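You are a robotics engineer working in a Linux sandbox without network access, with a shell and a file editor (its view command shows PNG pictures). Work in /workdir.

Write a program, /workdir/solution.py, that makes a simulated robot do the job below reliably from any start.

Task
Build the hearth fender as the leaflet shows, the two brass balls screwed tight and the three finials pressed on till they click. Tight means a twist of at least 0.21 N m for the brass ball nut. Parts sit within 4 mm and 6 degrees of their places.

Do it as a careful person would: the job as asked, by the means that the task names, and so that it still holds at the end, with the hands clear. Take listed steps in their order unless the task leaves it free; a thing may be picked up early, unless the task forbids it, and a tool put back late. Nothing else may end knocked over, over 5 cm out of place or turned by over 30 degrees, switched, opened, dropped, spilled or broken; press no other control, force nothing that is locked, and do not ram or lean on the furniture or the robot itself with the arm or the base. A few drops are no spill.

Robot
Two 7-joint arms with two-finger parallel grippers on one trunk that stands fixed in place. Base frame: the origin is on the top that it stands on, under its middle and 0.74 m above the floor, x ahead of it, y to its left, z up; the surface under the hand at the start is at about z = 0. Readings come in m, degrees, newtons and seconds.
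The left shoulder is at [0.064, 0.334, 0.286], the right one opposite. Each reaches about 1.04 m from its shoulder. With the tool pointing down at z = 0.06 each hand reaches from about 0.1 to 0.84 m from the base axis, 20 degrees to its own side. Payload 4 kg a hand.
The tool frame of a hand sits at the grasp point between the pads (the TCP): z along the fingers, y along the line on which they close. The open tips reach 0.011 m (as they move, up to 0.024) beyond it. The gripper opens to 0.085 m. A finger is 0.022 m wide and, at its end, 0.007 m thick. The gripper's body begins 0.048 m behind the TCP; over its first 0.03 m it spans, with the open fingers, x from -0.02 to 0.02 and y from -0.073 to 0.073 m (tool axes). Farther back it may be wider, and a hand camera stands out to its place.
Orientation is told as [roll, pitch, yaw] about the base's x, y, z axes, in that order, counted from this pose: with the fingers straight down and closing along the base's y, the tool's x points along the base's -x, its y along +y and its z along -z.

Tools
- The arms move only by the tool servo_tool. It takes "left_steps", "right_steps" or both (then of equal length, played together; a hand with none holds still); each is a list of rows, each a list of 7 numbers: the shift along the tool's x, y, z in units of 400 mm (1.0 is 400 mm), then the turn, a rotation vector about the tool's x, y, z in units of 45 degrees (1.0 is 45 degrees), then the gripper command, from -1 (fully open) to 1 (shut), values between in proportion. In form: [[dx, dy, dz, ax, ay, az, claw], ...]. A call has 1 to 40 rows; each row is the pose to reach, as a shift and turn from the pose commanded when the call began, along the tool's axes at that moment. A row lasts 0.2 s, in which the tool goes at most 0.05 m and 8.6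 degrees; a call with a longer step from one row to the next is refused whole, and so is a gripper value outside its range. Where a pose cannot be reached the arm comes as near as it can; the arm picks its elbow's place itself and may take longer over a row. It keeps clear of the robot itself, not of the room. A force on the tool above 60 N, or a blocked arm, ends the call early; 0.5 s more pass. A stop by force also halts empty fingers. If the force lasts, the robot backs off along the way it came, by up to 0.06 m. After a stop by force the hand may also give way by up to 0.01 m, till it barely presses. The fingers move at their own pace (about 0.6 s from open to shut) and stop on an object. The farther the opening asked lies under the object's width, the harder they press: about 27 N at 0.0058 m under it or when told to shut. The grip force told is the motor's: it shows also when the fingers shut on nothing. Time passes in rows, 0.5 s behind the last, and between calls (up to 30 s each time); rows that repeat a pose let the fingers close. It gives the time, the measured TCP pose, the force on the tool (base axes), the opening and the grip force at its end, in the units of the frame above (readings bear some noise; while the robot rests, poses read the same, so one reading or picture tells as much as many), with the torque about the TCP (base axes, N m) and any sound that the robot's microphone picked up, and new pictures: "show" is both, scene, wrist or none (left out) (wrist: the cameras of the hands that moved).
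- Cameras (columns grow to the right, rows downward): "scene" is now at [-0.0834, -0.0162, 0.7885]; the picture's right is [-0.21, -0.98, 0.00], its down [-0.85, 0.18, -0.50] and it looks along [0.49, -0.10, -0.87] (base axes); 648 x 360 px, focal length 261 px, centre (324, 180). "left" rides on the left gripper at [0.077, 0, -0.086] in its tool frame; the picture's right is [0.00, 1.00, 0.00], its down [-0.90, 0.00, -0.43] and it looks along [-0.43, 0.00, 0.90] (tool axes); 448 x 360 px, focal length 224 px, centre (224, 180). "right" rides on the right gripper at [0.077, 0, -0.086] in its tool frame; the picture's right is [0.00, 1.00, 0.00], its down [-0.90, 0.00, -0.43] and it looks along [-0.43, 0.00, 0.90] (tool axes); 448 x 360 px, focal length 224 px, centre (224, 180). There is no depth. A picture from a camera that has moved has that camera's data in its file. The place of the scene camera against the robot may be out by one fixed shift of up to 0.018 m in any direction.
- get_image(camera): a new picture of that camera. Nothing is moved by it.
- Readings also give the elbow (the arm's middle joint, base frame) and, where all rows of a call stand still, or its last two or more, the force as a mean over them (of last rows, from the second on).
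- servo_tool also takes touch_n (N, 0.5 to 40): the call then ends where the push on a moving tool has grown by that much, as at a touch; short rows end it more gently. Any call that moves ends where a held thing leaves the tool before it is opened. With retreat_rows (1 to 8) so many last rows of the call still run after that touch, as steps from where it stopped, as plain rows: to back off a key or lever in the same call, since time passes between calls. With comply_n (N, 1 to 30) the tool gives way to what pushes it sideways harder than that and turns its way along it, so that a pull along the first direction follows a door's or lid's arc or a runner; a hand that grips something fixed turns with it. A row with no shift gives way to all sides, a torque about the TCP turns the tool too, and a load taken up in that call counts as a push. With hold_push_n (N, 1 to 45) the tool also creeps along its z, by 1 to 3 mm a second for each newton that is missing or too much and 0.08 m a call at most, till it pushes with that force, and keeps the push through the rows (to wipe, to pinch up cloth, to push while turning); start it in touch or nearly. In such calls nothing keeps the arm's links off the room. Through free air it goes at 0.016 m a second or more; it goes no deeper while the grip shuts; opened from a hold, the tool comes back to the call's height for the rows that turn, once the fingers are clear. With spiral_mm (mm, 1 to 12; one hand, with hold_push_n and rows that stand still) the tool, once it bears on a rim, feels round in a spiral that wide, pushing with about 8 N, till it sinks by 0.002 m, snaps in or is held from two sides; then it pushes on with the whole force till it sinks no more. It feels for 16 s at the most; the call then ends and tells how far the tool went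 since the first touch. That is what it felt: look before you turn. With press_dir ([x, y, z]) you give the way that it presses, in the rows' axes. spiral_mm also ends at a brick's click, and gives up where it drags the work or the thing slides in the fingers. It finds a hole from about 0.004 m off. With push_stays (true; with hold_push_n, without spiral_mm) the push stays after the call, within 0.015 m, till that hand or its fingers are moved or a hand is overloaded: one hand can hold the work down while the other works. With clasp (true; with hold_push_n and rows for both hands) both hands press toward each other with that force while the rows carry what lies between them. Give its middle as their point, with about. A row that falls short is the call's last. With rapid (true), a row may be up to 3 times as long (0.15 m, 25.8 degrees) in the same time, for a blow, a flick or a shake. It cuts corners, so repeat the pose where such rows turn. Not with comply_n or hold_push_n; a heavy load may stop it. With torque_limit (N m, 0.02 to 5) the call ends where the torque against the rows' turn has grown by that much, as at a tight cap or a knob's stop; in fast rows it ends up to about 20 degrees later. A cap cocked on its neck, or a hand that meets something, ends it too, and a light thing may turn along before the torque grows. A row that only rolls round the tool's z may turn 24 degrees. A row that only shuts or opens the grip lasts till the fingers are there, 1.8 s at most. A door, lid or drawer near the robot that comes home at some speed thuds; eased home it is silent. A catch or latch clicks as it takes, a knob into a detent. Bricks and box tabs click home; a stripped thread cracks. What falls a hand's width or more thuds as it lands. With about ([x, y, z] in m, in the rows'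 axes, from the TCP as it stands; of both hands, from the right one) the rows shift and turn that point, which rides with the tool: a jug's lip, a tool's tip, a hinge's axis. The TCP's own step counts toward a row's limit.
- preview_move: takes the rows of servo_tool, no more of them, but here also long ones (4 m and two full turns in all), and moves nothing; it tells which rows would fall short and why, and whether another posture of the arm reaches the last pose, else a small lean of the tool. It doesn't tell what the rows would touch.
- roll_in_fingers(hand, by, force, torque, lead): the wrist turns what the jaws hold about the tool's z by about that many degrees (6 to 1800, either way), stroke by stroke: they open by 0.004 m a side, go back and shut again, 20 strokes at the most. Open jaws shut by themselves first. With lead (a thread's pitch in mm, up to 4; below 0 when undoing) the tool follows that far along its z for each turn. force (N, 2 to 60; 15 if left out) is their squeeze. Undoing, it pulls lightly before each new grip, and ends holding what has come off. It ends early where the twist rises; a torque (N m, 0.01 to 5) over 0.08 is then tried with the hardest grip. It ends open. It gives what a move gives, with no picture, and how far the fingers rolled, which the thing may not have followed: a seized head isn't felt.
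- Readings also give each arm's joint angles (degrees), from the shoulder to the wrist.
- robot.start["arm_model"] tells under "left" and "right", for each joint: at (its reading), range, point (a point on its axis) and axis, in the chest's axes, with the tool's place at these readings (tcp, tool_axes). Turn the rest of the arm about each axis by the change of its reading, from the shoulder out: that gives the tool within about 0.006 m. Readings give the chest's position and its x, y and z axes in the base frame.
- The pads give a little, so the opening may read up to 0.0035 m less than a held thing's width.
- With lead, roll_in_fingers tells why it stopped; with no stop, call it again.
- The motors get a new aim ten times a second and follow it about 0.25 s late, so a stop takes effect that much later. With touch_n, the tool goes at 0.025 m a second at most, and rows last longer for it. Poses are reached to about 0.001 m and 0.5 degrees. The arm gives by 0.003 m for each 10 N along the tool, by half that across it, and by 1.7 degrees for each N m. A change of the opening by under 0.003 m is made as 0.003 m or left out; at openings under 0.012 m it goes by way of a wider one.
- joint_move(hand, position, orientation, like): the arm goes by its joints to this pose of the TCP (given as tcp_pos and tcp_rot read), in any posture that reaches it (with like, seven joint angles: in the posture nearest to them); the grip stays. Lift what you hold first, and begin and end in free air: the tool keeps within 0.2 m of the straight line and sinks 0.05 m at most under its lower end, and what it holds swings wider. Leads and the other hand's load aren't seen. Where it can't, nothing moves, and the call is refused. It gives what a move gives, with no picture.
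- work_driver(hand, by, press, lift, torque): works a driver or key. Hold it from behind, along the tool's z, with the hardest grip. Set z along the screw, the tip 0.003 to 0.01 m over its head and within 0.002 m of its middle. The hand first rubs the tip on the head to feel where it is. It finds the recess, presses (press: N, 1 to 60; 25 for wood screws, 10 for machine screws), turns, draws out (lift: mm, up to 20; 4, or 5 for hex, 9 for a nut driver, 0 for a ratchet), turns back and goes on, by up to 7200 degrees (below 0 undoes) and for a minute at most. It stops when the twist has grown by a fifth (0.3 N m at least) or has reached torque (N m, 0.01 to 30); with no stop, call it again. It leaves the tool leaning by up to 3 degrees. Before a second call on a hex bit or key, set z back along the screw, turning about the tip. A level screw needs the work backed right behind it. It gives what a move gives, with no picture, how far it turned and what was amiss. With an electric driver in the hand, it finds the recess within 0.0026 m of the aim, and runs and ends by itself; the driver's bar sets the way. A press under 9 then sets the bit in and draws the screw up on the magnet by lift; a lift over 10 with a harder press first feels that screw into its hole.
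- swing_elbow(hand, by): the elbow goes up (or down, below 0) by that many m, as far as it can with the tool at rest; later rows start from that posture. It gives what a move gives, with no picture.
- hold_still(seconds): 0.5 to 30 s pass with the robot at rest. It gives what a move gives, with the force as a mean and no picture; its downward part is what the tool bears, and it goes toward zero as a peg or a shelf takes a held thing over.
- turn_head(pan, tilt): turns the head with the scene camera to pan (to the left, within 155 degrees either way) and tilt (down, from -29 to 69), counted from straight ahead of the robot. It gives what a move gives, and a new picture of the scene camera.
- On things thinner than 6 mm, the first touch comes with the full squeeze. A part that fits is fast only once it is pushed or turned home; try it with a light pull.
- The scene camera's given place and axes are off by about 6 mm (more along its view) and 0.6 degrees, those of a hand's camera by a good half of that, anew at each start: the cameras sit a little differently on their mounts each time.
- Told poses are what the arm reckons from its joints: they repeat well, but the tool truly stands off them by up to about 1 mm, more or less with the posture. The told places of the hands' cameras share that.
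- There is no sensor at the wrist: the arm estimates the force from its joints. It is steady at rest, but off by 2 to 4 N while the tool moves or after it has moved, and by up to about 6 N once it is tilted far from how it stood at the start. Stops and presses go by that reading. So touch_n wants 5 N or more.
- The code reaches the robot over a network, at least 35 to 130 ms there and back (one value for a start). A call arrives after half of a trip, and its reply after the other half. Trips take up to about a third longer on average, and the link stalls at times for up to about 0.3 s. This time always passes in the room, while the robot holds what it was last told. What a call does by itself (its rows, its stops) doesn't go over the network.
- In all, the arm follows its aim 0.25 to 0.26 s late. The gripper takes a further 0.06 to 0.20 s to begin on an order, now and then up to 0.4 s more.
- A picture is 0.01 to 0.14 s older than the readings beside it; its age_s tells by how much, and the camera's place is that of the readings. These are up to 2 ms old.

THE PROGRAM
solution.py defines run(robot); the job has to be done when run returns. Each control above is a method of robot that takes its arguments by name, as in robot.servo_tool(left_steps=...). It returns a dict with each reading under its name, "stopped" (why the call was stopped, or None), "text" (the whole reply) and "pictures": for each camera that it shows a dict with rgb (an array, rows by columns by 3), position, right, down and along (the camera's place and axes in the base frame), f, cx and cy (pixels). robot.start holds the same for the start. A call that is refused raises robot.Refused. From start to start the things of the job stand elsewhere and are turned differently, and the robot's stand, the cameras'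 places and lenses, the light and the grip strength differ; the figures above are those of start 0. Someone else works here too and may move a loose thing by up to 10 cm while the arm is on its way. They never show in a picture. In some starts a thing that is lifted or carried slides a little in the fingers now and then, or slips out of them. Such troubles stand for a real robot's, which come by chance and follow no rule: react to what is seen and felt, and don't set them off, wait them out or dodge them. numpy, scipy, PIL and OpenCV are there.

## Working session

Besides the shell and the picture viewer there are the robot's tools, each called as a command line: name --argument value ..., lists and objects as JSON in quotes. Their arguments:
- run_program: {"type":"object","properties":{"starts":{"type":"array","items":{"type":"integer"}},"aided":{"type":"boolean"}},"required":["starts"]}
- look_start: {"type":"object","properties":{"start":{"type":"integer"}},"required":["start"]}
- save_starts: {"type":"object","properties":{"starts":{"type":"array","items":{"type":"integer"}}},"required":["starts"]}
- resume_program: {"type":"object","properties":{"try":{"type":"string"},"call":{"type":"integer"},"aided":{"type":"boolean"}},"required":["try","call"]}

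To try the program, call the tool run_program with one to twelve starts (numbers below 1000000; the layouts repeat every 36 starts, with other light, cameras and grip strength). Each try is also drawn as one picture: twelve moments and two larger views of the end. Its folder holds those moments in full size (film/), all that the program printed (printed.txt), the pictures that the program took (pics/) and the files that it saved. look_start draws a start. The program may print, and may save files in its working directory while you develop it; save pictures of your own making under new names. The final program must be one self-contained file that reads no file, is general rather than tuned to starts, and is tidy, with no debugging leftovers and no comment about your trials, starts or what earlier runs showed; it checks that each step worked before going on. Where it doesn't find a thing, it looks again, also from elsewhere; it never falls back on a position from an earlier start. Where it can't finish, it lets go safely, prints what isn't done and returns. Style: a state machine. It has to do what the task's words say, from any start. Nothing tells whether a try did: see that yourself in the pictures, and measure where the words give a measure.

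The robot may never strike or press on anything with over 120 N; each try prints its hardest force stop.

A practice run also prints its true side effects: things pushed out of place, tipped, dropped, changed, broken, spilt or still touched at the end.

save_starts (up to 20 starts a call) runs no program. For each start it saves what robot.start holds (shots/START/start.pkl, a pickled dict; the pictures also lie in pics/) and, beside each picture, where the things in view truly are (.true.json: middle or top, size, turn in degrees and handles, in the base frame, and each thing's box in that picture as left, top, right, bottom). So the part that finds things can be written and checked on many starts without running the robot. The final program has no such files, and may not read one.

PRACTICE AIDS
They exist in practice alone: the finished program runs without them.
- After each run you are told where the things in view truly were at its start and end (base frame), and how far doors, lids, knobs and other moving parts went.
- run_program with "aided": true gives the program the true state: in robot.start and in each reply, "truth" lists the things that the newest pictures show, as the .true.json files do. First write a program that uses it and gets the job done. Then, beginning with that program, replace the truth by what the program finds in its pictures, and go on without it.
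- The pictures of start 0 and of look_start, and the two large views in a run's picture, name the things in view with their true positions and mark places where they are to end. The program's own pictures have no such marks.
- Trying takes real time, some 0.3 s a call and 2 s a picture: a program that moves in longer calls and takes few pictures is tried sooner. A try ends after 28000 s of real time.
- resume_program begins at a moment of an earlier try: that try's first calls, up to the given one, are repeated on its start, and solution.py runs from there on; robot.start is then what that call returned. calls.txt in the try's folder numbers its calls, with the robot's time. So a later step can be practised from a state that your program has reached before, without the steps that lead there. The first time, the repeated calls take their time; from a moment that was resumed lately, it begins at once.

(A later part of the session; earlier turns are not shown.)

run_program --starts '[137,141,131,113,114,117,121,129,136,125,116,108]' --aided true

```text
start 137: the program ran to its end; ended at 2003 s after 937 calls; force stops 0; side effects: none; picture: runs/020_start137/film.png
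truly, at the start (base frame, m): fender base middle [0.371, 0.081, 0.023], turned -94.0 degrees; collared post middle [0.389, 0.427, 0.106], turned -84.0 degrees; twisted bar middle [0.384, 0.474, 0.106], turned -84.0 degrees; knuckled bar middle [0.531, 0.132, 0.013], turned 28.0 degrees; twisted bar middle [0.399, 0.331, 0.106], turned -84.0 degrees; collared post middle [0.394, 0.379, 0.106], turned -84.0 degrees; channel rail middle [0.175, 0.037, 0.006], turned -87.0 degrees; brass rail middle [0.483, 0.142, 0.004], turned -89.0 degrees; forged ring middle [0.203, -0.307, 0.023], turned 77.0 degrees; forged ring middle [0.346, -0.225, 0.023], turned -112.0 degrees; forged ring middle [0.373, -0.34, 0.023], turned 117.0 degrees; forged ring middle [0.465, -0.227, 0.023], turned -83.0 degrees; brass ball nut middle [0.344, -0.155, 0.018], turned -8.0 degrees; bud finial middle [0.244, 0.035, 0.012], turned 24.0 degrees; bud finial middle [0.118, -0.255, 0.012], turned 11.0 degrees; bud finial middle [0.195, -0.145, 0.012], turned 76.0 degrees
truly, at the end (base frame, m): fender base middle [0.371, 0.081, 0.023], turned -94.0 degrees; collared post middle [0.363, -0.039, 0.114], turned -94.0 degrees; twisted bar middle [0.367, 0.021, 0.114], turned 86.0 degrees; knuckled bar middle [0.371, 0.08, 0.114], turned -94.0 degrees; twisted bar middle [0.375, 0.141, 0.114], turned 176.0 degrees; collared post middle [0.38, 0.2, 0.114], turned 176.0 degrees; channel rail middle [0.371, 0.08, 0.14], turned -94.0 degrees; brass rail middle [0.45, -0.124, 0.004], turned -120.0 degrees; forged ring middle [0.378, 0.17, 0.165], turned 86.0 degrees; forged ring middle [0.373, 0.109, 0.165], turned -94.0 degrees; forged ring middle [0.365, -0.009, 0.165], turned -94.0 degrees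; forged ring middle [0.369, 0.051, 0.165], turned -94.0 degrees; brass ball nut middle [0.344, -0.215, 0.014], turned 43.0 degrees; bud finial middle [0.244, 0.035, 0.012], turned 24.0 degrees; bud finial middle [0.118, -0.255, 0.012], turned 11.0 degrees; bud finial middle [0.195, -0.145, 0.012], turned 76.0 degrees
~~~~^^^^^^^^^^^^^^^^^^^^^
  File "solution.py", line 2088, in look_around
    scene.review(pictures)
    ~~~~~~~~~~~~^^^^^^^^^^
  File "solution.py", line 1363, in review
    self.phantoms += [thing] * (thing.shape in PARTS and thing.score < SURE / 2)
                     ~~~~~~~~^~~~~~~~~~~~~~~~~~~~~~~~~~~~~~~~~~~~~~~~~~~~~~~~~~~
TypeError: can't multiply sequence by non-int of type 'numpy.bool'

placed 7 setbacks 6 cpu 248 real 3464 calls 937 mem 407

start 141: the program ran to its end; ended at 681 s after 365 calls; force stops 0; side effects: none; picture: runs/020_start141/film.png
truly, at the start (base frame, m): fender base middle [0.499, 0.005, 0.023], turned -169.0 degrees; collared post middle [0.847, 0.026, 0.106], turned 169.0 degrees; twisted bar middle [0.894, 0.017, 0.106], turned 169.0 degrees; knuckled bar middle [0.561, -0.161, 0.013], turned 106.0 degrees; twisted bar middle [0.753, 0.044, 0.106], turned 169.0 degrees; collared post middle [0.8, 0.035, 0.106], turned 169.0 degrees; channel rail middle [0.409, 0.295, 0.006], turned 9.0 degrees; brass rail middle [0.541, -0.126, 0.004], turned -176.0 degrees; forged ring middle [0.345, -0.133, 0.023], turned -128.0 degrees; forged ring middle [0.084, 0.146, 0.023], turned -141.0 degrees; forged ring middle [0.217, -0.218, 0.023], turned -163.0 degrees; forged ring middle [0.454, 0.16, 0.023], turned 38.0 degrees; brass ball nut middle [0.182, -0.033, 0.018], turned 43.0 degrees; bud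 finial middle [0.149, -0.093, 0.012], turned 27.0 degrees; bud finial middle [0.079, -0.093, 0.012], turned -133.0 degrees; bud finial middle [0.284, 0.176, 0.012], turned 152.0 degrees
truly, at the end (base frame, m): fender base middle [0.499, 0.005, 0.023], turned -169.0 degrees; collared post middle [0.847, 0.026, 0.106], turned 169.0 degrees; twisted bar middle [0.894, 0.016, 0.106], turned 169.0 degrees; knuckled bar middle [0.561, -0.161, 0.013], turned 106.0 degrees; twisted bar middle [0.759, 0.048, 0.107], turned 169.0 degrees; collared post middle [0.678, 0.046, 0.046], turned -112.0 degrees; channel rail middle [0.409, 0.295, 0.006], turned 9.0 degrees; brass rail middle [0.541, -0.126, 0.004], turned -176.0 degrees; forged ring middle [0.345, -0.133, 0.023], turned -128.0 degrees; forged ring middle [0.084, 0.146, 0.023], turned -141.0 degrees; forged ring middle [0.217, -0.218, 0.023], turned -163.0 degrees; forged ring middle [0.454, 0.16, 0.023], turned 38.0 degrees; brass ball nut middle [0.182, -0.033, 0.018], turned 43.0 degrees; bud finial middle [0.149, -0.093, 0.012], turned 27.0 degrees; bud finial middle [0.079, -0.093, 0.012], turned -133.0 degrees; bud finial middle [0.284, 0.176, 0.012], turned 152.0 degrees
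placed 0 setbacks 3 cpu 85 real 1409 calls 365 mem 399

start 131: the program ran to its end; ended at 3343 s after 1377 calls; force stops 0; side effects: fender knob is still touched; picture: runs/020_start131/film.png
truly, at the start (base frame, m): fender base middle [0.529, -0.012, 0.023], turned 179.0 degrees; collared post middle [0.871, 0.012, 0.106], turned 165.0 degrees; twisted bar middle [0.917, -0.001, 0.106], turned 165.0 degrees; knuckled bar middle [0.39, 0.241, 0.015], turned -108.0 degrees; twisted bar middle [0.778, 0.037, 0.106], turned 165.0 degrees; collared post middle [0.825, 0.025, 0.106], turned 165.0 degrees; channel rail middle [0.56, 0.193, 0.006], turned -15.0 degrees; brass rail middle [0.541, -0.153, 0.004], turned 2.0 degrees; forged ring middle [0.562, -0.116, 0.023], turned 13.0 degrees; forged ring middle [0.258, 0.155, 0.023], turned 153.0 degrees; forged ring middle [0.455, -0.111, 0.023], turned -76.0 degrees; forged ring middle [0.399, 0.104, 0.023], turned -54.0 degrees; brass ball nut middle [0.267, -0.09, 0.018], turned 46.0 degrees; bud finial middle [0.341, -0.101, 0.012], turned 42.0 degrees; bud finial middle [0.326, 0.154, 0.012], turned 173.0 degrees; bud finial middle [0.059, 0.067, 0.012], turned -164.0 degrees
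truly, at the end (base frame, m): fender base middle [0.529, -0.012, 0.023], turned 179.0 degrees; collared post middle [0.409, -0.011, 0.114], turned 177.0 degrees; channel rail middle [0.529, -0.012, 0.14], turned 180.0 degrees; brass rail middle [0.529, -0.012, 0.194], turned -1.0 degrees; brass ball nut middle [0.409, -0.011, 0.215], turned 24.0 degrees; bud finial middle [0.229, -0.05, 0.01], turned -1.0 degrees; bud finial middle [0.326, 0.154, 0.012], turned 173.0 degrees; bud finial middle [0.059, 0.067, 0.012], turned -164.0 degrees; brass ball nut middle [0.351, -0.1, 0.016], turned 90.0 degrees; ring block middle [0.215, 0.08, 0.008], turned 180.0 degrees; fender leaflet middle [0.516, -0.3, 0.133], turned -180.0 degrees
dev limit
placed 12 setbacks 4 cpu 538 real 5405 calls 1377 mem 357

start 113: the program ran to its end; ended at 2288 s after 979 calls; force stops 0; side effects: none; picture: runs/020_start113/film.png
truly, at the start (base frame, m): fender base middle [0.348, 0.063, 0.023], turned -89.0 degrees; collared post middle [0.389, 0.397, 0.106], turned -86.0 degrees; twisted bar middle [0.385, 0.451, 0.106], turned -86.0 degrees; knuckled bar middle [0.383, 0.41, 0.052], turned 121.0 degrees; twisted bar middle [0.395, 0.302, 0.106], turned -86.0 degrees; collared post middle [0.392, 0.35, 0.106], turned -86.0 degrees; channel rail middle [0.127, 0.046, 0.006], turned -84.0 degrees; brass rail middle [0.489, -0.012, 0.004], turned -94.0 degrees; forged ring middle [0.216, -0.119, 0.023], turned 87.0 degrees; forged ring middle [0.37, -0.423, 0.023], turned -59.0 degrees; forged ring middle [0.316, -0.115, 0.023], turned -149.0 degrees; forged ring middle [0.365, -0.27, 0.023], turned 168.0 degrees; brass ball nut middle [0.117, -0.14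, 0.018], turned -112.0 degrees; bud finial middle [0.222, 0.05, 0.012], turned -96.0 degrees; bud finial middle [0.343, -0.325, 0.012], turned -110.0 degrees; bud finial middle [0.146, -0.201, 0.012], turned -101.0 degrees
truly, at the end (base frame, m): fender base middle [0.348, 0.063, 0.023], turned -89.0 degrees; collared post middle [0.347, 0.183, 0.114], turned -92.0 degrees; twisted bar middle [0.349, 0.004, 0.114], turned -89.0 degrees; knuckled bar middle [0.348, 0.063, 0.114], turned 90.0 degrees; twisted bar middle [0.348, 0.124, 0.114], turned -89.0 degrees; collared post middle [0.349, -0.057, 0.114], turned -92.0 degrees; channel rail middle [0.348, 0.064, 0.14], turned -89.0 degrees; brass rail middle [0.348, 0.064, 0.194], turned -89.0 degrees; forged ring middle [0.349, 0.034, 0.166], turned 91.0 degrees; forged ring middle [0.348, 0.154, 0.165], turned -90.0 degrees; forged ring middle [0.348, 0.093, 0.166], turned -89.0 degrees; forged ring middle [0.351, -0.026, 0.166], turned 90.0 degrees; brass ball nut middle [0.347, 0.183, 0.215], turned 9.0 degrees; bud finial middle [0.348, 0.063, 0.219], turned 155.0 degrees; bud finial middle [0.348, 0.125, 0.219], turned 180.0 degrees; bud finial middle [0.348, 0.004, 0.219], turned 144.0 degrees
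placed 16 setbacks 3 cpu 198 real 3876 calls 979 mem 424

start 114: the program ran to its end; ended at 545 s after 266 calls; force stops 0; side effects: none; picture: runs/020_start114/film.png
truly, at the start (base frame, m): fender base middle [0.327, 0.065, 0.023], turned -94.0 degrees; collared post middle [0.39, 0.425, 0.106], turned -85.0 degrees; twisted bar middle [0.386, 0.473, 0.106], turned -85.0 degrees; knuckled bar middle [0.486, -0.025, 0.03], turned -171.0 degrees; twisted bar middle [0.398, 0.33, 0.106], turned -85.0 degrees; collared post middle [0.394, 0.377, 0.106], turned -85.0 degrees; channel rail middle [0.172, 0.159, 0.006], turned 75.0 degrees; brass rail middle [0.463, 0.07, 0.004], turned -99.0 degrees; forged ring middle [0.478, -0.25, 0.023], turned -56.0 degrees; forged ring middle [0.427, -0.196, 0.023], turned -156.0 degrees; forged ring middle [0.454, -0.139, 0.023], turned -120.0 degrees; forged ring middle [0.189, -0.092, 0.023], turned -137.0 degrees; brass ball nut middle [0.351, -0.158, 0.018], turned -31.0 degrees; bud finial middle [0.367, -0.45, 0.012], turned -12.0 degrees; bud finial middle [0.21, -0.031, 0.012], turned 10.0 degrees; bud finial middle [0.204, -0.16, 0.012], turned 112.0 degrees
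truly, at the end (base frame, m): fender base middle [0.327, 0.065, 0.023], turned -94.0 degrees; collared post middle [0.32, -0.054, 0.114], turned 86.0 degrees; twisted bar middle [0.332, 0.125, 0.114], turned -94.0 degrees; knuckled bar middle [0.328, 0.065, 0.114], turned 176.0 degrees; twisted bar middle [0.323, 0.005, 0.114], turned 176.0 degrees; collared post middle [0.335, 0.185, 0.114], turned 176.0 degrees; channel rail middle [0.238, 0.206, 0.006], turned 75.0 degrees; brass rail middle [0.463, 0.07, 0.004], turned -99.0 degrees; forged ring middle [0.454, -0.139, 0.023], turned -120.0 degrees; forged ring middle [0.189, -0.092, 0.023], turned -137.0 degrees; brass ball nut middle [0.351, -0.158, 0.018], turned -31.0 degrees; bud finial middle [0.21, -0.031, 0.012], turned 10.0 degrees; bud finial middle [0.204, -0.16, 0.012], turned 112.0 degrees; ring block middle [0.27, -0.235, 0.008], turned -90.0 degrees
~~~~^^^^^^^^^^^^^^^^^^^^^
  File "solution.py", line 2088, in look_around
    scene.review(pictures)
    ~~~~~~~~~~~~^^^^^^^^^^
  File "solution.py", line 1363, in review
    self.phantoms += [thing] * (thing.shape in PARTS and thing.score < SURE / 2)
                     ~~~~~~~~^~~~~~~~~~~~~~~~~~~~~~~~~~~~~~~~~~~~~~~~~~~~~~~~~~~
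TypeError: can't multiply sequence by non-int of type 'numpy.bool'

placed 5 setbacks 1 cpu 88 real 1143 calls 266 mem 396

start 117: the program ran to its end; ended at 1625 s after 637 calls; force stops 0; side effects: none; picture: runs/020_start117/film.png
truly, at the start (base frame, m): fender base middle [0.36, 0.165, 0.023], turned -90.0 degrees; collared post middle [0.459, 0.517, 0.106], turned -103.0 degrees; twisted bar middle [0.47, 0.564, 0.106], turned -103.0 degrees; knuckled bar middle [0.502, 0.193, 0.019], turned 17.0 degrees; twisted bar middle [0.437, 0.424, 0.106], turned -103.0 degrees; collared post middle [0.448, 0.47, 0.106], turned -103.0 degrees; channel rail middle [0.126, 0.105, 0.006], turned -71.0 degrees; brass rail middle [0.476, 0.145, 0.004], turned -97.0 degrees; forged ring middle [0.343, -0.061, 0.023], turned -140.0 degrees; forged ring middle [0.24, 0.093, 0.023], turned -48.0 degrees; forged ring middle [0.357, -0.172, 0.023], turned 107.0 degrees; forged ring middle [0.168, -0.156, 0.023], turned 55.0 degrees; brass ball nut middle [0.545, -0.115, 0.018], turned -130.0 degrees; bud finial middle [0.229, -0.324, 0.012], turned -159.0 degrees; bud finial middle [0.403, -0.078, 0.012], turned -118.0 degrees; bud finial middle [0.147, -0.077, 0.012], turned 110.0 degrees
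truly, at the end (base frame, m): fender base middle [0.36, 0.165, 0.023], turned -90.0 degrees; collared post middle [0.36, 0.045, 0.114], turned 177.0 degrees; twisted bar middle [0.36, 0.105, 0.114], turned -90.0 degrees; knuckled bar middle [0.36, 0.165, 0.114], turned 0.0 degrees; twisted bar middle [0.36, 0.225, 0.114], turned 180.0 degrees; collared post middle [0.36, 0.285, 0.114], turned -92.0 degrees; channel rail middle [0.36, 0.165, 0.14], turned -90.0 degrees; brass rail middle [0.36, 0.165, 0.194], turned -90.0 degrees; forged ring middle [0.361, 0.195, 0.166], turned -90.0 degrees; forged ring middle [0.362, 0.075, 0.165], turned -90.0 degrees; forged ring middle [0.36, 0.255, 0.166], turned 90.0 degrees; forged ring middle [0.36, 0.135, 0.166], turned 90.0 degrees; brass ball nut middle [0.36, 0.285, 0.215], turned 176.0 degrees; bud finial middle [0.36, 0.166, 0.219], turned -121.0 degrees; bud finial middle [0.361, 0.225, 0.219], turned 91.0 degrees; bud finial middle [0.36, 0.104, 0.219], turned -163.0 degrees
placed 16 setbacks 0 cpu 131 real 2973 calls 637 mem 388

start 121: the program ran to its end; ended at 1244 s after 645 calls; force stops 0; side effects: none; picture: runs/020_start121/film.png
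truly, at the start (base frame, m): fender base middle [0.519, -0.006, 0.023], turned -179.0 degrees; collared post middle [0.876, -0.011, 0.106], turned 178.0 degrees; knuckled bar middle [0.63, -0.15, 0.015], turned 113.0 degrees; twisted bar middle [0.78, -0.007, 0.106], turned 178.0 degrees; collared post middle [0.828, -0.009, 0.106], turned 178.0 degrees; channel rail middle [0.617, 0.222, 0.006], turned 38.0 degrees; brass rail middle [0.542, -0.131, 0.004], turned 179.0 degrees; forged ring middle [0.14, -0.017, 0.023], turned 85.0 degrees; forged ring middle [0.314, -0.032, 0.023], turned -32.0 degrees; forged ring middle [0.07, 0.046, 0.023], turned 108.0 degrees; forged ring middle [0.165, -0.104, 0.023], turned 128.0 degrees; brass ball nut middle [0.037, 0.106, 0.018], turned 152.0 degrees; bud finial middle [0.309, -0.083, 0.012], turned -6.0 degrees; bud finial middle [0.253, -0.124, 0.012], turned 77.0 degrees; bud finial middle [0.19, 0.222, 0.012], turned -2.0 degrees; brass ball nut middle [0.216, 0.156, 0.018], turned 89.0 degrees
truly, at the end (base frame, m): fender base middle [0.519, -0.006, 0.023], turned -179.0 degrees; collared post middle [0.399, -0.009, 0.114], turned -179.0 degrees; twisted bar middle [0.458, -0.008, 0.114], turned 91.0 degrees; knuckled bar middle [0.519, -0.007, 0.114], turned 1.0 degrees; twisted bar middle [0.578, -0.005, 0.114], turned -179.0 degrees; collared post middle [0.638, -0.004, 0.114], turned -179.0 degrees; channel rail middle [0.518, -0.007, 0.14], turned 1.0 degrees; brass rail middle [0.542, -0.131, 0.004], turned 179.0 degrees; forged ring middle [0.609, -0.008, 0.165], turned 1.0 degrees; forged ring middle [0.548, -0.007, 0.165], turned 1.0 degrees; forged ring middle [0.07, 0.046, 0.023], turned 108.0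 degrees; forged ring middle [0.489, -0.008, 0.165], turned -179.0 degrees; brass ball nut middle [0.403, 0.183, 0.018], turned -100.0 degrees; bud finial middle [0.309, -0.083, 0.012], turned -6.0 degrees; bud finial middle [0.253, -0.124, 0.012], turned 77.0 degrees; bud finial middle [0.19, 0.222, 0.012], turned -2.0 degrees
placed 9 setbacks 1 cpu 159 real 2369 calls 645 mem 375

start 129: the program ran to its end; ended at 1672 s after 666 calls; force stops 0; side effects: none; picture: runs/020_start129/film.png
truly, at the start (base frame, m): fender base middle [0.329, 0.062, 0.023], turned -84.0 degrees; collared post middle [0.307, 0.416, 0.106], turned -63.0 degrees; twisted bar middle [0.285, 0.459, 0.106], turned -63.0 degrees; knuckled bar middle [0.501, 0.225, 0.019], turned 175.0 degrees; twisted bar middle [0.35, 0.33, 0.106], turned -63.0 degrees; collared post middle [0.328, 0.373, 0.106], turned -63.0 degrees; channel rail middle [0.124, 0.069, 0.006], turned -84.0 degrees; brass rail middle [0.479, 0.084, 0.004], turned -99.0 degrees; forged ring middle [0.134, -0.098, 0.023], turned 176.0 degrees; forged ring middle [0.173, -0.157, 0.023], turned 16.0 degrees; forged ring middle [0.496, -0.262, 0.023], turned 149.0 degrees; forged ring middle [0.199, 0.034, 0.023], turned 125.0 degrees; brass ball nut middle [0.35, -0.387, 0.018], turned 119.0 degrees; bud finial middle [0.401, -0.147, 0.012], turned -24.0 degrees; bud finial middle [0.49, -0.134, 0.012], turned 127.0 degrees; bud finial middle [0.283, -0.415, 0.012], turned -49.0 degrees
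truly, at the end (base frame, m): fender base middle [0.329, 0.062, 0.023], turned -84.0 degrees; collared post middle [0.341, -0.058, 0.114], turned -175.0 degrees; twisted bar middle [0.336, 0.003, 0.114], turned -174.0 degrees; knuckled bar middle [0.329, 0.062, 0.114], turned 96.0 degrees; twisted bar middle [0.323, 0.121, 0.114], turned -174.0 degrees; collared post middle [0.317, 0.182, 0.114], turned -177.0 degrees; channel rail middle [0.329, 0.062, 0.14], turned -84.0 degrees; brass rail middle [0.329, 0.062, 0.194], turned -84.0 degrees; forged ring middle [0.326, 0.092, 0.166], turned -84.0 degrees; forged ring middle [0.334, 0.032, 0.166], turned 96.0 degrees; forged ring middle [0.339, -0.027, 0.166], turned 95.0 degrees; forged ring middle [0.32, 0.152, 0.166], turned 95.0 degrees; brass ball nut middle [0.341, -0.058, 0.215], turned -112.0 degrees; bud finial middle [0.323, 0.121, 0.219], turned 168.0 degrees; bud finial middle [0.33, 0.062, 0.219], turned -38.0 degrees; bud finial middle [0.336, 0.003, 0.219], turned -158.0 degrees
placed 16 setbacks 1 cpu 113 real 2976 calls 666 mem 393

start 136: the program ran to its end; ended at 1720 s after 665 calls; force stops 0; side effects: none; picture: runs/020_start136/film.png
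truly, at the start (base frame, m): fender base middle [0.321, 0.059, 0.023], turned -87.0 degrees; collared post middle [0.286, 0.401, 0.106], turned -107.0 degrees; twisted bar middle [0.3, 0.447, 0.106], turned -107.0 degrees; knuckled bar middle [0.472, 0.395, 0.013], turned 30.0 degrees; twisted bar middle [0.257, 0.31, 0.106], turned -107.0 degrees; collared post middle [0.271, 0.355, 0.106], turned -107.0 degrees; channel rail middle [0.165, 0.016, 0.006], turned 85.0 degrees; brass rail middle [0.463, 0.123, 0.004], turned -80.0 degrees; forged ring middle [0.318, -0.313, 0.023], turned -61.0 degrees; forged ring middle [0.363, -0.381, 0.023], turned -157.0 degrees; forged ring middle [0.426, 0.008, 0.006], turned 83.0 degrees; forged ring middle [0.509, -0.308, 0.023], turned -153.0 degrees; brass ball nut middle [0.375, -0.237, 0.018], turned 174.0 degrees; bud finial middle [0.145, -0.196, 0.012], turned -94.0 degrees; bud finial middle [0.439, -0.255, 0.012], turned -35.0 degrees; bud finial middle [0.394, -0.159, 0.012], turned -127.0 degrees
truly, at the end (base frame, m): fender base middle [0.321, 0.059, 0.023], turned -87.0 degrees; collared post middle [0.314, 0.179, 0.114], turned -178.0 degrees; twisted bar middle [0.318, 0.119, 0.114], turned -87.0 degrees; knuckled bar middle [0.321, 0.059, 0.114], turned 93.0 degrees; twisted bar middle [0.325, -0.001, 0.114], turned -177.0 degrees; collared post middle [0.329, -0.061, 0.114], turned 91.0 degrees; channel rail middle [0.322, 0.059, 0.14], turned 94.0 degrees; brass rail middle [0.321, 0.059, 0.194], turned -86.0 degrees; forged ring middle [0.317, 0.149, 0.166], turned -87.0 degrees; forged ring middle [0.324, 0.029, 0.166], turned -87.0 degrees; forged ring middle [0.327, -0.031, 0.166], turned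 -87.0 degrees; forged ring middle [0.321, 0.089, 0.166], turned -87.0 degrees; brass ball nut middle [0.329, -0.061, 0.215], turned 122.0 degrees; bud finial middle [0.321, 0.059, 0.219], turned -43.0 degrees; bud finial middle [0.325, -0.001, 0.219], turned -162.0 degrees; bud finial middle [0.318, 0.119, 0.219], turned -86.0 degrees
placed 16 setbacks 0 cpu 137 real 3063 calls 665 mem 375

start 125: the program ran to its end; ended at 1628 s after 645 calls; force stops 0; side effects: none; picture: runs/020_start125/film.png
truly, at the start (base frame, m): fender base middle [0.317, 0.069, 0.023], turned -97.0 degrees; collared post middle [0.313, 0.42, 0.106], turned -78.0 degrees; twisted bar middle [0.304, 0.467, 0.106], turned -78.0 degrees; knuckled bar middle [0.281, 0.324, 0.098], turned -133.0 degrees; twisted bar middle [0.333, 0.326, 0.106], turned -78.0 degrees; collared post middle [0.323, 0.373, 0.106], turned -78.0 degrees; channel rail middle [0.135, 0.004, 0.006], turned 98.0 degrees; brass rail middle [0.467, 0.211, 0.004], turned -94.0 degrees; forged ring middle [0.511, -0.289, 0.023], turned 34.0 degrees; forged ring middle [0.496, -0.119, 0.023], turned 43.0 degrees; forged ring middle [0.305, -0.444, 0.023], turned -142.0 degrees; forged ring middle [0.215, -0.466, 0.023], turned 92.0 degrees; brass ball nut middle [0.429, -0.187, 0.018], turned -105.0 degrees; bud finial middle [0.097, -0.198, 0.012], turned -15.0 degrees; bud finial middle [0.334, -0.291, 0.012], turned -101.0 degrees; bud finial middle [0.501, -0.032, 0.012], turned -106.0 degrees
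truly, at the end (base frame, m): fender base middle [0.317, 0.069, 0.023], turned -97.0 degrees; collared post middle [0.302, -0.051, 0.114], turned 171.0 degrees; twisted bar middle [0.323, 0.129, 0.114], turned 173.0 degrees; knuckled bar middle [0.316, 0.069, 0.114], turned 173.0 degrees; twisted bar middle [0.31, 0.01, 0.114], turned 173.0 degrees; collared post middle [0.331, 0.188, 0.114], turned -99.0 degrees; channel rail middle [0.316, 0.069, 0.14], turned -97.0 degrees; brass rail middle [0.316, 0.069, 0.194], turned -97.0 degrees; forged ring middle [0.312, 0.039, 0.165], turned 83.0 degrees; forged ring middle [0.32, 0.099, 0.165], turned 83.0 degrees; forged ring middle [0.327, 0.158, 0.165], turned -97.0 degrees; forged ring middle [0.305, -0.02, 0.166], turned 83.0 degrees; brass ball nut middle [0.302, -0.051, 0.215], turned -91.0 degrees; bud finial middle [0.323, 0.129, 0.219], turned -96.0 degrees; bud finial middle [0.316, 0.07, 0.219], turned -66.0 degrees; bud finial middle [0.31, 0.01, 0.219], turned 158.0 degrees
placed 16 setbacks 0 cpu 150 real 3067 calls 645 mem 399

start 116: the program ran to its end; ended at 1703 s after 684 calls; force stops 0; side effects: none; picture: runs/020_start116/film.png
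truly, at the start (base frame, m): fender base middle [0.518, -0.029, 0.023], turned -178.0 degrees; collared post middle [0.858, -0.016, 0.106], turned -180.0 degrees; twisted bar middle [0.906, -0.016, 0.106], turned -180.0 degrees; knuckled bar middle [0.765, 0.186, 0.013], turned 69.0 degrees; twisted bar middle [0.762, -0.016, 0.106], turned -180.0 degrees; collared post middle [0.81, -0.016, 0.106], turned -180.0 degrees; channel rail middle [0.609, 0.112, 0.006], turned 171.0 degrees; brass rail middle [0.528, -0.162, 0.004], turned 178.0 degrees; forged ring middle [0.184, 0.193, 0.023], turned -125.0 degrees; forged ring middle [0.252, -0.118, 0.023], turned -36.0 degrees; forged ring middle [0.101, -0.133, 0.023], turned -52.0 degrees; forged ring middle [0.372, 0.173, 0.023], turned -147.0 degrees; brass ball nut middle [0.233, -0.222, 0.018], turned -39.0 degrees; bud finial middle [0.538, 0.192, 0.012], turned 19.0 degrees; bud finial middle [0.301, -0.002, 0.012], turned 112.0 degrees; bud finial middle [0.298, 0.238, 0.012], turned 31.0 degrees
truly, at the end (base frame, m): fender base middle [0.518, -0.029, 0.023], turned -178.0 degrees; collared post middle [0.638, -0.024, 0.114], turned -179.0 degrees; twisted bar middle [0.578, -0.026, 0.114], turned -88.0 degrees; twisted bar middle [0.458, -0.031, 0.114], turned -178.0 degrees; collared post middle [0.399, -0.034, 0.114], turned -179.0 degrees; channel rail middle [0.518, -0.029, 0.14], turned -178.0 degrees; brass rail middle [0.518, -0.029, 0.194], turned -177.0 degrees; forged ring middle [0.548, -0.028, 0.166], turned -178.0 degrees; forged ring middle [0.608, -0.025, 0.165], turned 2.0 degrees; forged ring middle [0.429, -0.033, 0.165], turned 2.0 degrees; forged ring middle [0.488, -0.031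, 0.166], turned -178.0 degrees; brass ball nut middle [0.637, -0.024, 0.215], turned -166.0 degrees; bud finial middle [0.519, -0.028, 0.219], turned 153.0 degrees; bud finial middle [0.579, -0.026, 0.219], turned 91.0 degrees; bud finial middle [0.458, -0.031, 0.219], turned -178.0 degrees; brass ball nut middle [0.399, -0.034, 0.215], turned -128.0 degrees
placed 16 setbacks 0 cpu 126 real 3181 calls 684 mem 370

start 108: the program ran to its end; ended at 1713 s after 720 calls; force stops 0; side effects: none; picture: runs/020_start108/film.png
truly, at the start (base frame, m): fender base middle [0.354, -0.172, 0.023], turned -91.0 degrees; collared post middle [0.272, 0.162, 0.106], turned -68.0 degrees; twisted bar middle [0.254, 0.207, 0.106], turned -68.0 degrees; knuckled bar middle [0.319, 0.31, 0.013], turned -32.0 degrees; twisted bar middle [0.308, 0.073, 0.106], turned -68.0 degrees; collared post middle [0.29, 0.118, 0.106], turned -68.0 degrees; channel rail middle [0.233, -0.183, 0.006], turned -84.0 degrees; brass rail middle [0.461, -0.224, 0.004], turned -90.0 degrees; forged ring middle [0.173, -0.366, 0.023], turned -121.0 degrees; forged ring middle [0.345, -0.652, 0.023], turned -22.0 degrees; forged ring middle [0.58, -0.498, 0.023], turned -2.0 degrees; forged ring middle [0.391, -0.513, 0.023], turned -112.0 degrees; bud finial middle [0.115, -0.156, 0.012], turned -26.0 degrees; bud finial middle [0.343, -0.474, 0.012], turned -44.0 degrees; brass ball nut middle [0.39, -0.551, 0.018], turned -96.0 degrees; ring block middle [0.27, -0.485, 0.008], turned -90.0 degrees
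truly, at the end (base frame, m): fender base middle [0.354, -0.172, 0.023], turned -91.0 degrees; collared post middle [0.355, -0.052, 0.114], turned -93.0 degrees; twisted bar middle [0.355, -0.112, 0.114], turned 179.0 degrees; knuckled bar middle [0.354, -0.172, 0.114], turned -1.0 degrees; twisted bar middle [0.353, -0.232, 0.114], turned 180.0 degrees; collared post middle [0.352, -0.292, 0.114], turned 177.0 degrees; channel rail middle [0.354, -0.172, 0.14], turned -91.0 degrees; brass rail middle [0.354, -0.171, 0.194], turned -90.0 degrees; forged ring middle [0.353, -0.262, 0.165], turned -90.0 degrees; forged ring middle [0.353, -0.202, 0.166], turned 89.0 degrees; forged ring middle [0.355, -0.082, 0.166], turned 89.0 degrees; forged ring middle [0.354, -0.142, 0.166], turned -91.0 degrees; brass ball nut middle [0.355, -0.052, 0.215], turned -179.0 degrees; bud finial middle [0.354, -0.232, 0.219], turned 166.0 degrees; bud finial middle [0.355, -0.112, 0.219], turned -157.0 degrees; bud finial middle [0.354, -0.172, 0.219], turned 133.0 degrees
placed 16 setbacks 0 cpu 118 real 2979 calls 720 mem 425
```

```bash
cd /workdir; rm -rf runs/*/pics; cat dev/brief.py | head -40; python3 dev/brief.py 020 | cut -c1-260
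```

```text
import sys,glob,re
for r in sys.argv[1:]:
  for d in sorted(glob.glob('/workdir/runs/%s*'%r)):
    out=[]; n=0
    for l in open(d+'/log.txt'):
        m=re.match(r'  #(\d+)',l)
        if m: n=m[1]
        m=re.match(r'  move (\w+) (\w+).* (left|right) to (slot \d+|\[)',l)
        if m: out.append('|%s:%s%s>%s'%(n,(m[1] if m[2] in('bar','rail') else m[2])[:5],m[3][0].upper(),m[4].replace('slot ','').replace('[','aside')))
        m=re.match(r'  height (\S+)',l)
        if m: out.append('h%.0f'%float(m[1]))
        if l.startswith('!! SETBACK'): out.append('!!'+l[11:].strip().replace('the ','').replace('stopped ','')[:70]+'!!')
        if l.startswith('== survey'): out.append('SURVEY')
        if l.startswith('== put_aside'): out.append('aside')
        if l.startswith('  sits') and 'False' in l: out.append('notsit')
        if l.startswith('Traceback'): out.append('CRASH')
    print(d.split('/')[-1],' '.join(out))
020_start108 SURVEY |76:postR>0 h0 |111:postR>1 h0 |145:knuckL>aside |172:knuckL>2 h0 |206:twistR>3 h0 |240:twistR>4 h0 |274:channL>5 h0 |305:ringR>6 h-0 |336:ringR>7 h-0 notsit |370:ringL>8 h0 notsit |411:ringR>aside |441:ringR>9 h0 notsit |476:brassR>10 h-0 
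020_start113 SURVEY |85:postL>0 h-0 |120:postL>1 h-0 |157:knuckL>aside |193:knuckR>2 h0 |227:twistL>3 h0 |259:twistL>4 h0 |292:channR>5 h-0 |320:ringL>6 h2 |355:ringL>7 h-0 |383:ringR>8 h-1 |413:ringR>9 h0 |443:brassL>10 h0 |495:ballL>11 h8 h-0 |522:ballR>12 h
020_start114 SURVEY |69:postL>0 h2 |107:postL>1 h-0 |140:knuckR>2 h-2 |172:twistL>3 h6 |212:twistL>4 h2 |246:channR>5 !!fingers did not shut on channel rail!! CRASH
020_start116 SURVEY |66:postR>0 h1 |102:postR>1 h0 |136:knuckL>aside |162:knuckL>2 h-2 |202:twistR>3 h-0 |236:twistR>4 h1 |268:channL>5 h-0 |299:ringL>6 h1 notsit |333:ringR>7 h0 |363:ringL>8 h-1 notsit |401:ringR>9 h0 |432:brassR>10 h-2 |478:ballL>11 h7 h1 |5
020_start117 SURVEY |71:postL>0 h0 |107:postL>1 h-0 |138:knuckL>aside h-0 |173:knuckL>2 h-0 |204:twistL>3 h0 |237:twistL>4 h0 |271:channR>5 h-0 |305:ringL>6 h0 |336:ringL>7 h0 |366:ringL>8 h-0 |396:ringR>9 h-0 |427:brassL>10 h-1 |469:ballL>11 h5 h-2 |497:ballR
020_start121 SURVEY |74:postR>0 h1 |109:postL>1 h0 |144:knuckR>aside |175:knuckL>2 h-4 |214:twistR>3 h-0 |253:twistL>4 h1 |290:channL>5 h-0 |321:ringL>6 h-0 |356:ringL>7 h0 |384:ringL>aside |407:ringL>8 h0 notsit |443:ballR>aside SURVEY SURVEY SURVEY !!right a
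020_start125 SURVEY |74:postL>0 h0 |110:postL>1 h0 |142:knuckL>2 h-0 |175:twistL>3 h0 |209:twistL>4 h0 |242:channL>aside |266:channL>5 h-0 |296:ringL>6 h-0 |326:ringR>7 h-0 |355:ringR>8 h-1 |383:ringR>9 h0 |413:brassL>10 h-0 |455:ballL>11 h7 h-1 |481:ballR>12 
020_start129 SURVEY |74:postL>0 h0 |112:postL>1 h-0 |143:knuckL>2 !!fender is not where it was!! aside h-0 |189:knuckL>2 h-1 |218:twistL>3 h0 |262:twistL>4 h0 |305:channR>5 h-0 |335:ringL>6 h-1 |366:ringL>7 h-0 |394:ringL>8 h-0 |422:ringR>9 h-0 |451:brassL>10 
020_start131 SURVEY |60:postL>0 h-1 |101:postL>1 h0 |134:knuckL>2 h-1 |165:twistL>3 h0 |198:twistL>4 h0 |232:channL>5 h2 |260:ringR>6 h21 h21 !!forged ring does not go in!! aside |384:ringL>6 h1 |414:ringR>7 h0 |445:ringL>8 h-0 |477:ringR>9 h0 notsit |513:bras
020_start136 SURVEY |65:postL>0 h-0 |103:postL>1 h0 |138:knuckL>aside h-1 |171:knuckR>2 h-0 |204:twistL>3 h0 |238:twistR>4 h0 |272:channL>5 h-0 |303:ringR>6 h0 |333:ringR>7 h0 |362:ringL>8 h-0 |393:ringL>aside |422:ringL>9 h0 |450:brassL>10 h-0 |498:ballL>11 h
020_start137 SURVEY |68:postL>0 h4 |105:postL>1 h0 |139:twistL>3 h-1 |172:twistL>4 h-0 |216:brassL>aside !!brass rail has slipped out!! |237:brassL>aside |261:knuckL>aside h-1 |292:knuckL>2 h-1 |326:channL>5 h-0 |355:ringR>6 h0 |385:ringL>7 h1 |415:ringR>8 h-0
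020_start141 SURVEY |76:postL>0 h-9 h-9 !!collared post does not go in!! aside h30 h31 !!collared post does not go in!! aside h-8 h-10 !!collared post does not go in!! aside
```

```bash
cd /workdir && python3 dev/brief.py 020 | cut -c1-16,255-1200; cat /tmp/w/lg.sh; /tmp/w/lg.sh 020_start141 70 135 200
```

```text
020_start108 SUR0 h-0 |517:ballR>11 h8 h-2 |543:ballR>12 h8 h2 |596:finiaL>13 h1 h-0 |624:finiaL>14 h0 h-2 |651:finiaR>aside |689:finiaL>15 h0 h-2
020_start113 SURR>12 h7 h-2 |579:finiaR>13 !!bud finial is not where it was!! |622:finiaR>13 h-3 h6 h-4 h7 !!bud finial does not go in!! aside |719:finiaR>13 h6 h2 |754:finiaR>14 !!bud finial is not where it was!! |781:finiaR>14 h3 h-3 |809:finiaR>aside |843:finiaL>aside |878:finiaL>aside |911:finiaR>aside |945:finiaR>15 h-0 h-2
020_start114 SUR
020_start116 SUR h1 |512:ballL>aside |546:ballR>12 h7 h1 |598:finiaR>13 h1 h-1 |624:finiaR>14 h1 h-1 |654:finiaL>15 h-1 h-2
020_start117 SUR:ballR>12 h7 h3 |551:finiaR>13 h-3 h-4 |578:finiaL>14 h2 h1 |607:finiaL>15 h0 h-2
020_start121 SURight arm was on its way: (right hand): arm was blocked (upper arm on !! SURVEY SURVEY
020_start125 SURlR>12 h5 h-2 |543:finiaR>13 h1 h-1 |570:finiaL>14 |571:finiaL>14 |571:finiaR>14 |573:finiaR>14 h3 h2 |614:finiaR>15 h2 h-0
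020_start129 SURsL>10 h-0 |495:ballR>11 h7 h1 |521:ballR>12 h8 h-0 |576:finiaR>13 h2 h0 |602:finiaR>14 h1 h-2 |633:finiaL>15 h2 h-1
020_start131 SUR3:brassR>10 h-0 |559:ballL>11 h7 h1 |590:ballL>aside |621:ballL>aside |652:ballL>aside |684:ballR>aside |717:ballR>aside |751:ballR>aside !!brass ball nut has slipped out!! |780:ballR>aside |812:ballL>aside !!brass ball nut has slipped out!! |845:finiaL>aside |873:ballL>aside |910:ballR>aside |952:ballR>aside SURVEY |1034:ballR>aside !!right arm was on its way: (right hand): held thing left tool; commande!! |1071:ballL>aside |1102:ballR>aside |1139:ballR>aside |1176:ballR>aside |1211:ballR>aside |1248:ballL>aside |1283:ballR>aside |1321:ballR>aside |1358:ballR>aside
020_start136 SURL>11 h7 h-1 |526:ballR>12 h7 h1 |581:finiaR>13 h1 h-2 |608:finiaR>14 h0 h-2 |636:finiaL>15 h2 h1
020_start137 SUR>8 h-0 |444:ringL>9 h6 |479:brassR>10 h-0 |533:ballR>11 !!right arm was on its way: (right hand): held thing left tool; commande!! |568:ballR>11 !!brass ball nut has slipped out!! |625:ballL>11 h16 h16 !!brass ball nut does not go in!! aside notsit notsit notsit notsit SURVEY |802:brassR>aside SURVEY |890:ringL>7 !!forged ring is not where it was!! |905:ringL>7 h0 |922:ringR>8 !!forged ring is not where it was!! CRASH
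020_start141 SUR
#!/bin/bash
# lg.sh run from to  (call numbers)
awk -v a=$2 -v b=$3 '/^  #[0-9]+/{n=substr($1,2)+0} n>=a&&n<=b' /workdir/runs/$1/log.txt | grep -v "^PRINT Setback\| pic \(left\|right\)$" | sed 's/stopped \(in row [0-9]* \)\?(\(left\|right\) hand): //; s/servo [lr] //; s/ cpu .*//; s/, / /g; s/touch_n.: /T/; s/hold_push_n.: /P/; s/[{}'"'"']//g; s/0\.\([0-9][0-9][0-9]\)/.\1/g' | cut -c1-${4:-140}
  #71 joint r t220 [.1571 -.0218 .1735] [-0.2 -18.4 -29.9] F [1.5 -0.4 -0.7] g .0851  
  #73 joint r t226 [.2232 -.0241 .1744] [-0.1 -18.5 -30.0] F [-0.2 -0.4 -1.3] g .0851  
  #75 joint r t232 [.2662 -.0241 .174] [-0.2 -18.5 -150.0] F [-1.0 1.5 -1.4] g .0851  
    fender base [.499 .005 .023] z[0.0 0.0 1.0] 0.82
    leaflet [.515 -.292 .132] z[-0.0 -0.0 1.0] 0.80
    bar block [0.8 .034 0.02] z[-0.0 -0.0 1.0] 0.84
    ring block [.215 .079 .008] z[0.0 -0.0 1.0] 0.89
    collared post [0.8 .034 .106] z[-0.01 0.0 1.0] 0.69
    collared post [.847 .025 .106] z[-0.01 0.0 1.0] 0.68
    twisted bar [.752 .043 .107] z[0.0 0.01 1.0] 0.66
    twisted bar [.894 .015 .107] z[-0.0 0.01 1.0] 0.60
    channel rail [.409 .295 .006] z[0.0 -0.0 1.0] 0.83
    brass rail [.541 -.127 .004] z[-0.0 0.0 1.0] 0.96
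    knuckled bar [.562 -.162 .013] z[0.96 0.27 -0.09] 0.69
    brass ball nut [.249 -.036 .015] z[-0.94 -0.08 0.34] 0.81
    brass ball nut [0.18 -.034 .015] z[0.91 0.23 0.34] 0.85
    forged ring [.217 -.218 .023] z[0.29 -0.96 -0.0] 0.99
    forged ring [.346 -.133 .023] z[-0.79 0.62 0.0] 0.92
    forged ring [.454 .159 .023] z[0.61 -0.79 0.0] 0.99
    forged ring [.084 .146 .023] z[0.63 -0.78 0.0] 0.98
    bud finial [.284 .176 .012] z[0.88 -0.47 0.02] 0.93
    bud finial [.149 -.093 .012] z[-0.88 -0.47 0.02] 0.99
    bud finial [.079 -.094 .012] z[0.68 0.73 0.02] 0.99
    clutter 14947 cams [[2.0 -2.9 -1.2] [0.0 -0.3 -0.2] [-5.2 -2.5 1.2] [0.3 0.1 0.4]]
== choose
  move collared post [0.8 .034 .106] z[-0.01 0.0 1.0] 0.69 left to slot 0 cost 1.5 grip [.002 -0.0 .165] lean 25 open .036000000000000004
== approach
  #78 t243 [.409 .2169 .8628] [-20.4 78.7 148.5] F [0.9 -1.5 -1.0] g .0355  
  #79 joint r t246 [.4086 -.2169 .8632] [20.9 78.7 -148.1] F [-1.6 -1.9 1.8] g .0851  
  #80 joint l t250 [.7679 .0402 .2362] [-0.1 25.5 168.7] F [0.5 0.5 0.0] g .0355  
  #81 t251 [.7676 .0402 .2365] [0.0 25.0 168.8] F [0.1 0.3 -0.7] g .0355  
  pre collared post [0.8 .033 .106] z[-0.01 -0.0 1.0] 0.69 support 0.77 like [0.97 0.03] moved [-0.7 0.2 -0.0] [-0.1 0.0 0.4] err [0.1 -1.6 0.4] [0.33 0.0 0.31]
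== grip
  #84 t252 [.7792 .0375 .2139] [-0.1 25.5 168.7] F [-0.5 -0.5 0.1] g .0355  
  #85 t255 [.7966 .0331 .1732] [-0.1 25.4 169.2] F [-0.1 0.9 0.3] g .0355 T10 
  #86 t256 [.7982 .0338 .173] [0.0 25.2 168.9] F [-0.3 -0.7 0.7] g .0355  
  #87 t257 [.7982 .0338 .1733] [-0.1 25.2 168.8] F [-0.7 -0.4 1.1] g .0122  
== lift
  #88 t261 [.7981 .0345 .2431] [0.0 25.1 168.9] F [0.6 -0.1 -2.0] g .0122 T18 
== bring
  #89 joint l t263 [.7569 .0164 .3945] [0.3 33.4 160.5] F [-0.4 0.1 -3.0] g .0122  
  #90 joint l t264 [.6889 .0122 .5334] [-1.8 42.3 151.1] F [0.1 -2.3 -2.0] g .0122  
  #91 joint l t265 [.5981 .0238 .653] [-7.7 50.8 138.8] F [0.2 -1.2 -2.8] g .0122  
  #92 joint l t267 [.4921 .0507 .7501] [-18.9 58.4 122.5] F [-0.8 -1.5 -3.2] g .0122  
  #93 joint l t268 [.4628 -.002 .5678] [-11.8 39.2 111.7] F [0.5 -2.2 -1.1] g .0122  
  #94 joint l t270 [.3797 -.0156 .4069] [0.1 25.2 100.6] F [1.0 -1.3 -1.4] g .0122  
  #95 t271 [.3814 -.0158 .4083] [0.0 24.7 100.6] F [1.1 -2.4 -1.1] g .0122  
  put lean 25 cost 0.2
== align
  #98 t272 [.3809 .0336 .4082] [0.0 24.7 100.7] F [1.7 -0.3 -1.0] g .0122  
  TRUE side collared post in tool [-5.4 0.3 0.4] tilt 5 believed 0 gap .0122
  load mid [-0.1 0.1 -0.1] rot [-0.0 -0.0 -0.0] err [1.0 -4.5 2.6]
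  #100 t274 [.3808 -.0161 .4077] [-0.1 25.3 100.5] F [0.5 -0.5 -1.0] g .0122  
  TRUE over collared post in tool [-5.9 0.3 0.7] tilt 4 believed 0 gap .0122
  fender True 0.79 [0.4 -0.6 0.0] [0.0 0.0 0.2] err [0.2 -0.9 0.0]
  #102 t275 [.3809 -.0171 .4082] [-0.3 24.8 101.0] F [0.9 -0.8 -2.3] g .0122  
  #103 t283 [.3805 -.0166 .2256] [0.4 25.2 100.8] F [0.5 -0.7 -1.2] g .0122 T10 
  TRUE over collared post in tool [-5.4 0.5 0.8] tilt 4 believed 0 gap .0122
  fender True 0.68 [0.5 0.1 0.0] [0.0 0.0 -0.1] err [0.7 -0.7 0.0]
== insert
  #105 t284 [.3815 -.0173 .2253] [-0.3 24.8 100.5] F [0.6 -0.8 -0.8] g .0122  
  #106 t285 [.3818 -.0158 .2138] [0.4 25.0 101.1] F [0.8 -1.4 0.5] g .0122 T8 
  #107 t286 [.3818 -.0161 .2136] [-0.2 25.1 100.8] F [1.1 0.1 3.2] g .0122 T8 
  #108 t287 [.3812 -.0162 .2136] [-0.1 25.0 100.9] F [0.2 -0.2 -0.2] g .0122 T8 TOUCH
  #109 t288 [.3816 -.0172 .2219] [-0.1 25.1 100.4] F [0.8 -0.4 -3.1] g .0122 T18 
  #110 t289 [.3816 -.0137 .2216] [-0.1 25.1 100.8] F [1.6 -0.7 -2.9] g .0122  
  #111 t290 [.3809 -.0136 .2136] [-0.1 25.0 100.8] F [1.7 1.7 -1.3] g .0122 T8 
  #112 t291 [.3812 -.0138 .2134] [-0.2 25.1 100.8] F [1.8 1.5 2.7] g .0122 T8 
  #113 t292 [.3813 -.0133 .2133] [0.1 25.1 100.6] F [0.5 -0.6 -0.7] g .0122 T8 TOUCH
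  #114 t293 [.3814 -.016 .2213] [0.0 25.2 100.5] F [1.1 -1.6 -2.2] g .0122 T18 
  #115 t294 [.3821 -.0195 .2211] [0.1 25.2 101.1] F [1.0 -0.7 -2.8] g .0122  
  #116 t295 [.3819 -0.02 .2141] [-0.1 24.7 100.5] F [0.8 -1.5 -2.5] g .0122 T8 
  #117 t296 [.3823 -.019 .2133] [0.0 25.1 101.0] F [1.3 -0.5 1.8] g .0122 T8 
  #118 t297 [.3828 -.0195 .2132] [0.1 25.2 101.1] F [0.3 -0.6 -2.2] g .0122 T8 TOUCH
  #119 t298 [.3816 -.0159 .2209] [0.1 25.2 100.6] F [0.2 -0.8 -2.2] g .0122 T18 
  #120 t299 [.3797 -.0102 .2207] [0.0 24.8 100.5] F [0.7 -0.7 -1.4] g .0122  
  #121 t300 [.381 -.0108 .2138] [-0.1 24.7 101.0] F [1.4 0.6 -0.8] g .0122 T8 
  #122 t301 [.3809 -.0108 .2122] [0.1 25.2 100.6] F [0.3 -0.3 0.1] g .0122 T8 
  #123 t304 [.3807 -.0102 .1704] [0.2 25.2 101.1] F [-0.6 0.9 -0.2] g .0122 T8 
  #124 t307 [.3807 -.017 .2189] [-0.4 25.3 100.4] F [-0.4 -0.4 -1.1] g .0122 T18 
  #125 t308 [.3825 -.0223 .2193] [0.0 24.8 100.6] F [0.0 0.1 -1.8] g .0122  
  #126 t309 [.3829 -.0228 .213] [0.0 24.8 101.1] F [1.0 -0.1 -2.3] g .0122 T8 
  #127 t310 [.3826 -.0222 .2125] [0.1 25.4 100.6] F [-0.1 -1.6 -1.0] g .0122 T8 
  #128 t311 [.3833 -.023 .2121] [0.1 25.3 100.6] F [0.8 -0.4 -1.0] g .0122 T8 TOUCH
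  #129 t312 [.3816 -.0161 0.22] [0.0 24.9 100.6] F [-0.2 1.5 -1.3] g .0122 T18 
  #130 t313 [.3781 -.0173 .2203] [0.0 24.9 101.1] F [0.4 0.0 -1.7] g .0122  
  #131 t314 [.3787 -.0167 .2134] [-0.1 25.0 100.6] F [-0.9 -1.3 -1.9] g .0122 T8 
  #132 t315 [.3787 -.0168 .2121] [-0.1 25.0 100.6] F [-0.2 -1.0 -0.9] g .0122 T8 
  #133 t318 [.3784 -.0172 .171] [0.1 25.2 100.7] F [0.5 0.2 -0.3] g .0122 T8 
  #134 t321 [.3818 -.0168 .2188] [-0.1 25.0 101.1] F [0.3 -1.0 -3.0] g .0122 T18 
  #135 t322 [.3841 -.0163 .2184] [-0.1 25.1 100.6] F [1.3 0.4 -2.9] g .0122  
```

```bash
cd /workdir && ls runs/020_start141/ov; cat /tmp/w/ims.py; python3 /tmp/w/ims.py 2 0.8 020_start141:99,101,104; grep -n "TRUE\|  load" runs/020_start141/log.txt | cut -c1-150
```

```text
0083_pre.jpg
0099_load.jpg
0101_fender.jpg
0104_fender.jpg
0146_load.jpg
0148_fender.jpg
0151_fender.jpg
0198_load.jpg
0240_load.jpg
0283_load.jpg
0325_load.jpg
import sys,cv2,numpy as np,glob
cols=int(sys.argv[1]); sc=float(sys.argv[2]); ims=[]
for a in sys.argv[3:]:
    r,ns=a.split(':')
    for n in ns.split(','):
        for f in sorted(glob.glob('/workdir/runs/%s/ov/%04d_*'%(r,int(n)))):
            im=cv2.resize(cv2.imread(f),None,fx=sc,fy=sc,interpolation=cv2.INTER_AREA); cv2.putText(im,r[-4:]+' '+f.split('/')[-1][:-4],(4,14),0,0.5,(255,255,0),1); ims.append(im)
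while len(ims)%cols: ims.append(0*ims[0])
cv2.imwrite('/tmp/a.png',np.vstack([np.hstack(ims[k:k+cols]) for k in range(0,len(ims),cols)]))
126:  TRUE side collared post in tool [-5.4, 0.3, 0.4] tilt 5 believed 0 gap 0.0122
127:  load mid [-0.1, 0.1, -0.1] rot [-0.0, -0.0, -0.0] err [1.0, -4.5, 2.6]
130:  TRUE over collared post in tool [-5.9, 0.3, 0.7] tilt 4 believed 0 gap 0.0122
135:  TRUE over collared post in tool [-5.4, 0.5, 0.8] tilt 4 believed 0 gap 0.0122
183:  TRUE side collared post in tool [-10.9, -0.2, -3.1] tilt 13 believed 0 gap 0.0122
184:  load mid [-0.0, 0.1, -0.0] rot [-0.0, -0.0, -0.0] err [1.8, -11.0, 1.7]
187:  TRUE over collared post in tool [-10.8, -0.1, -2.6] tilt 12 believed 0 gap 0.0122
192:  TRUE over collared post in tool [-10.2, -0.4, -3.3] tilt 12 believed 0 gap 0.0122
249:  TRUE side collared post in tool [-12.4, 0.3, -3.8] tilt 15 believed 0 gap 0.0122
250:  load mid [-0.0, -0.1, -0.0] rot [-0.0, -0.0, -0.0] err [12.7, -2.0, 1.8]
297:  TRUE side collared post in tool [-11.7, -0.4, -4.4] tilt 15 believed 0 gap 0.0122
298:  load mid [0.0, -0.2, -0.0] rot [-0.0, -0.0, -0.0] err [12.2, -2.7, 0.9]
350:  TRUE side collared post in tool [-12.0, 0.3, -4.4] tilt 15 believed 0 gap 0.0122
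351:  load mid [-0.0, 0.1, -0.0] rot [-0.0, 0.0, -0.0] err [12.5, -2.2, 1.1]
398:  TRUE side collared post in tool [-14.1, 0.3, -6.5] tilt 19 believed 0 gap 0.0122
399:  load mid [0.0, -0.1, 0.0] rot [0.0, -0.0, 0.0] err [15.3, -2.6, 0.1]
```

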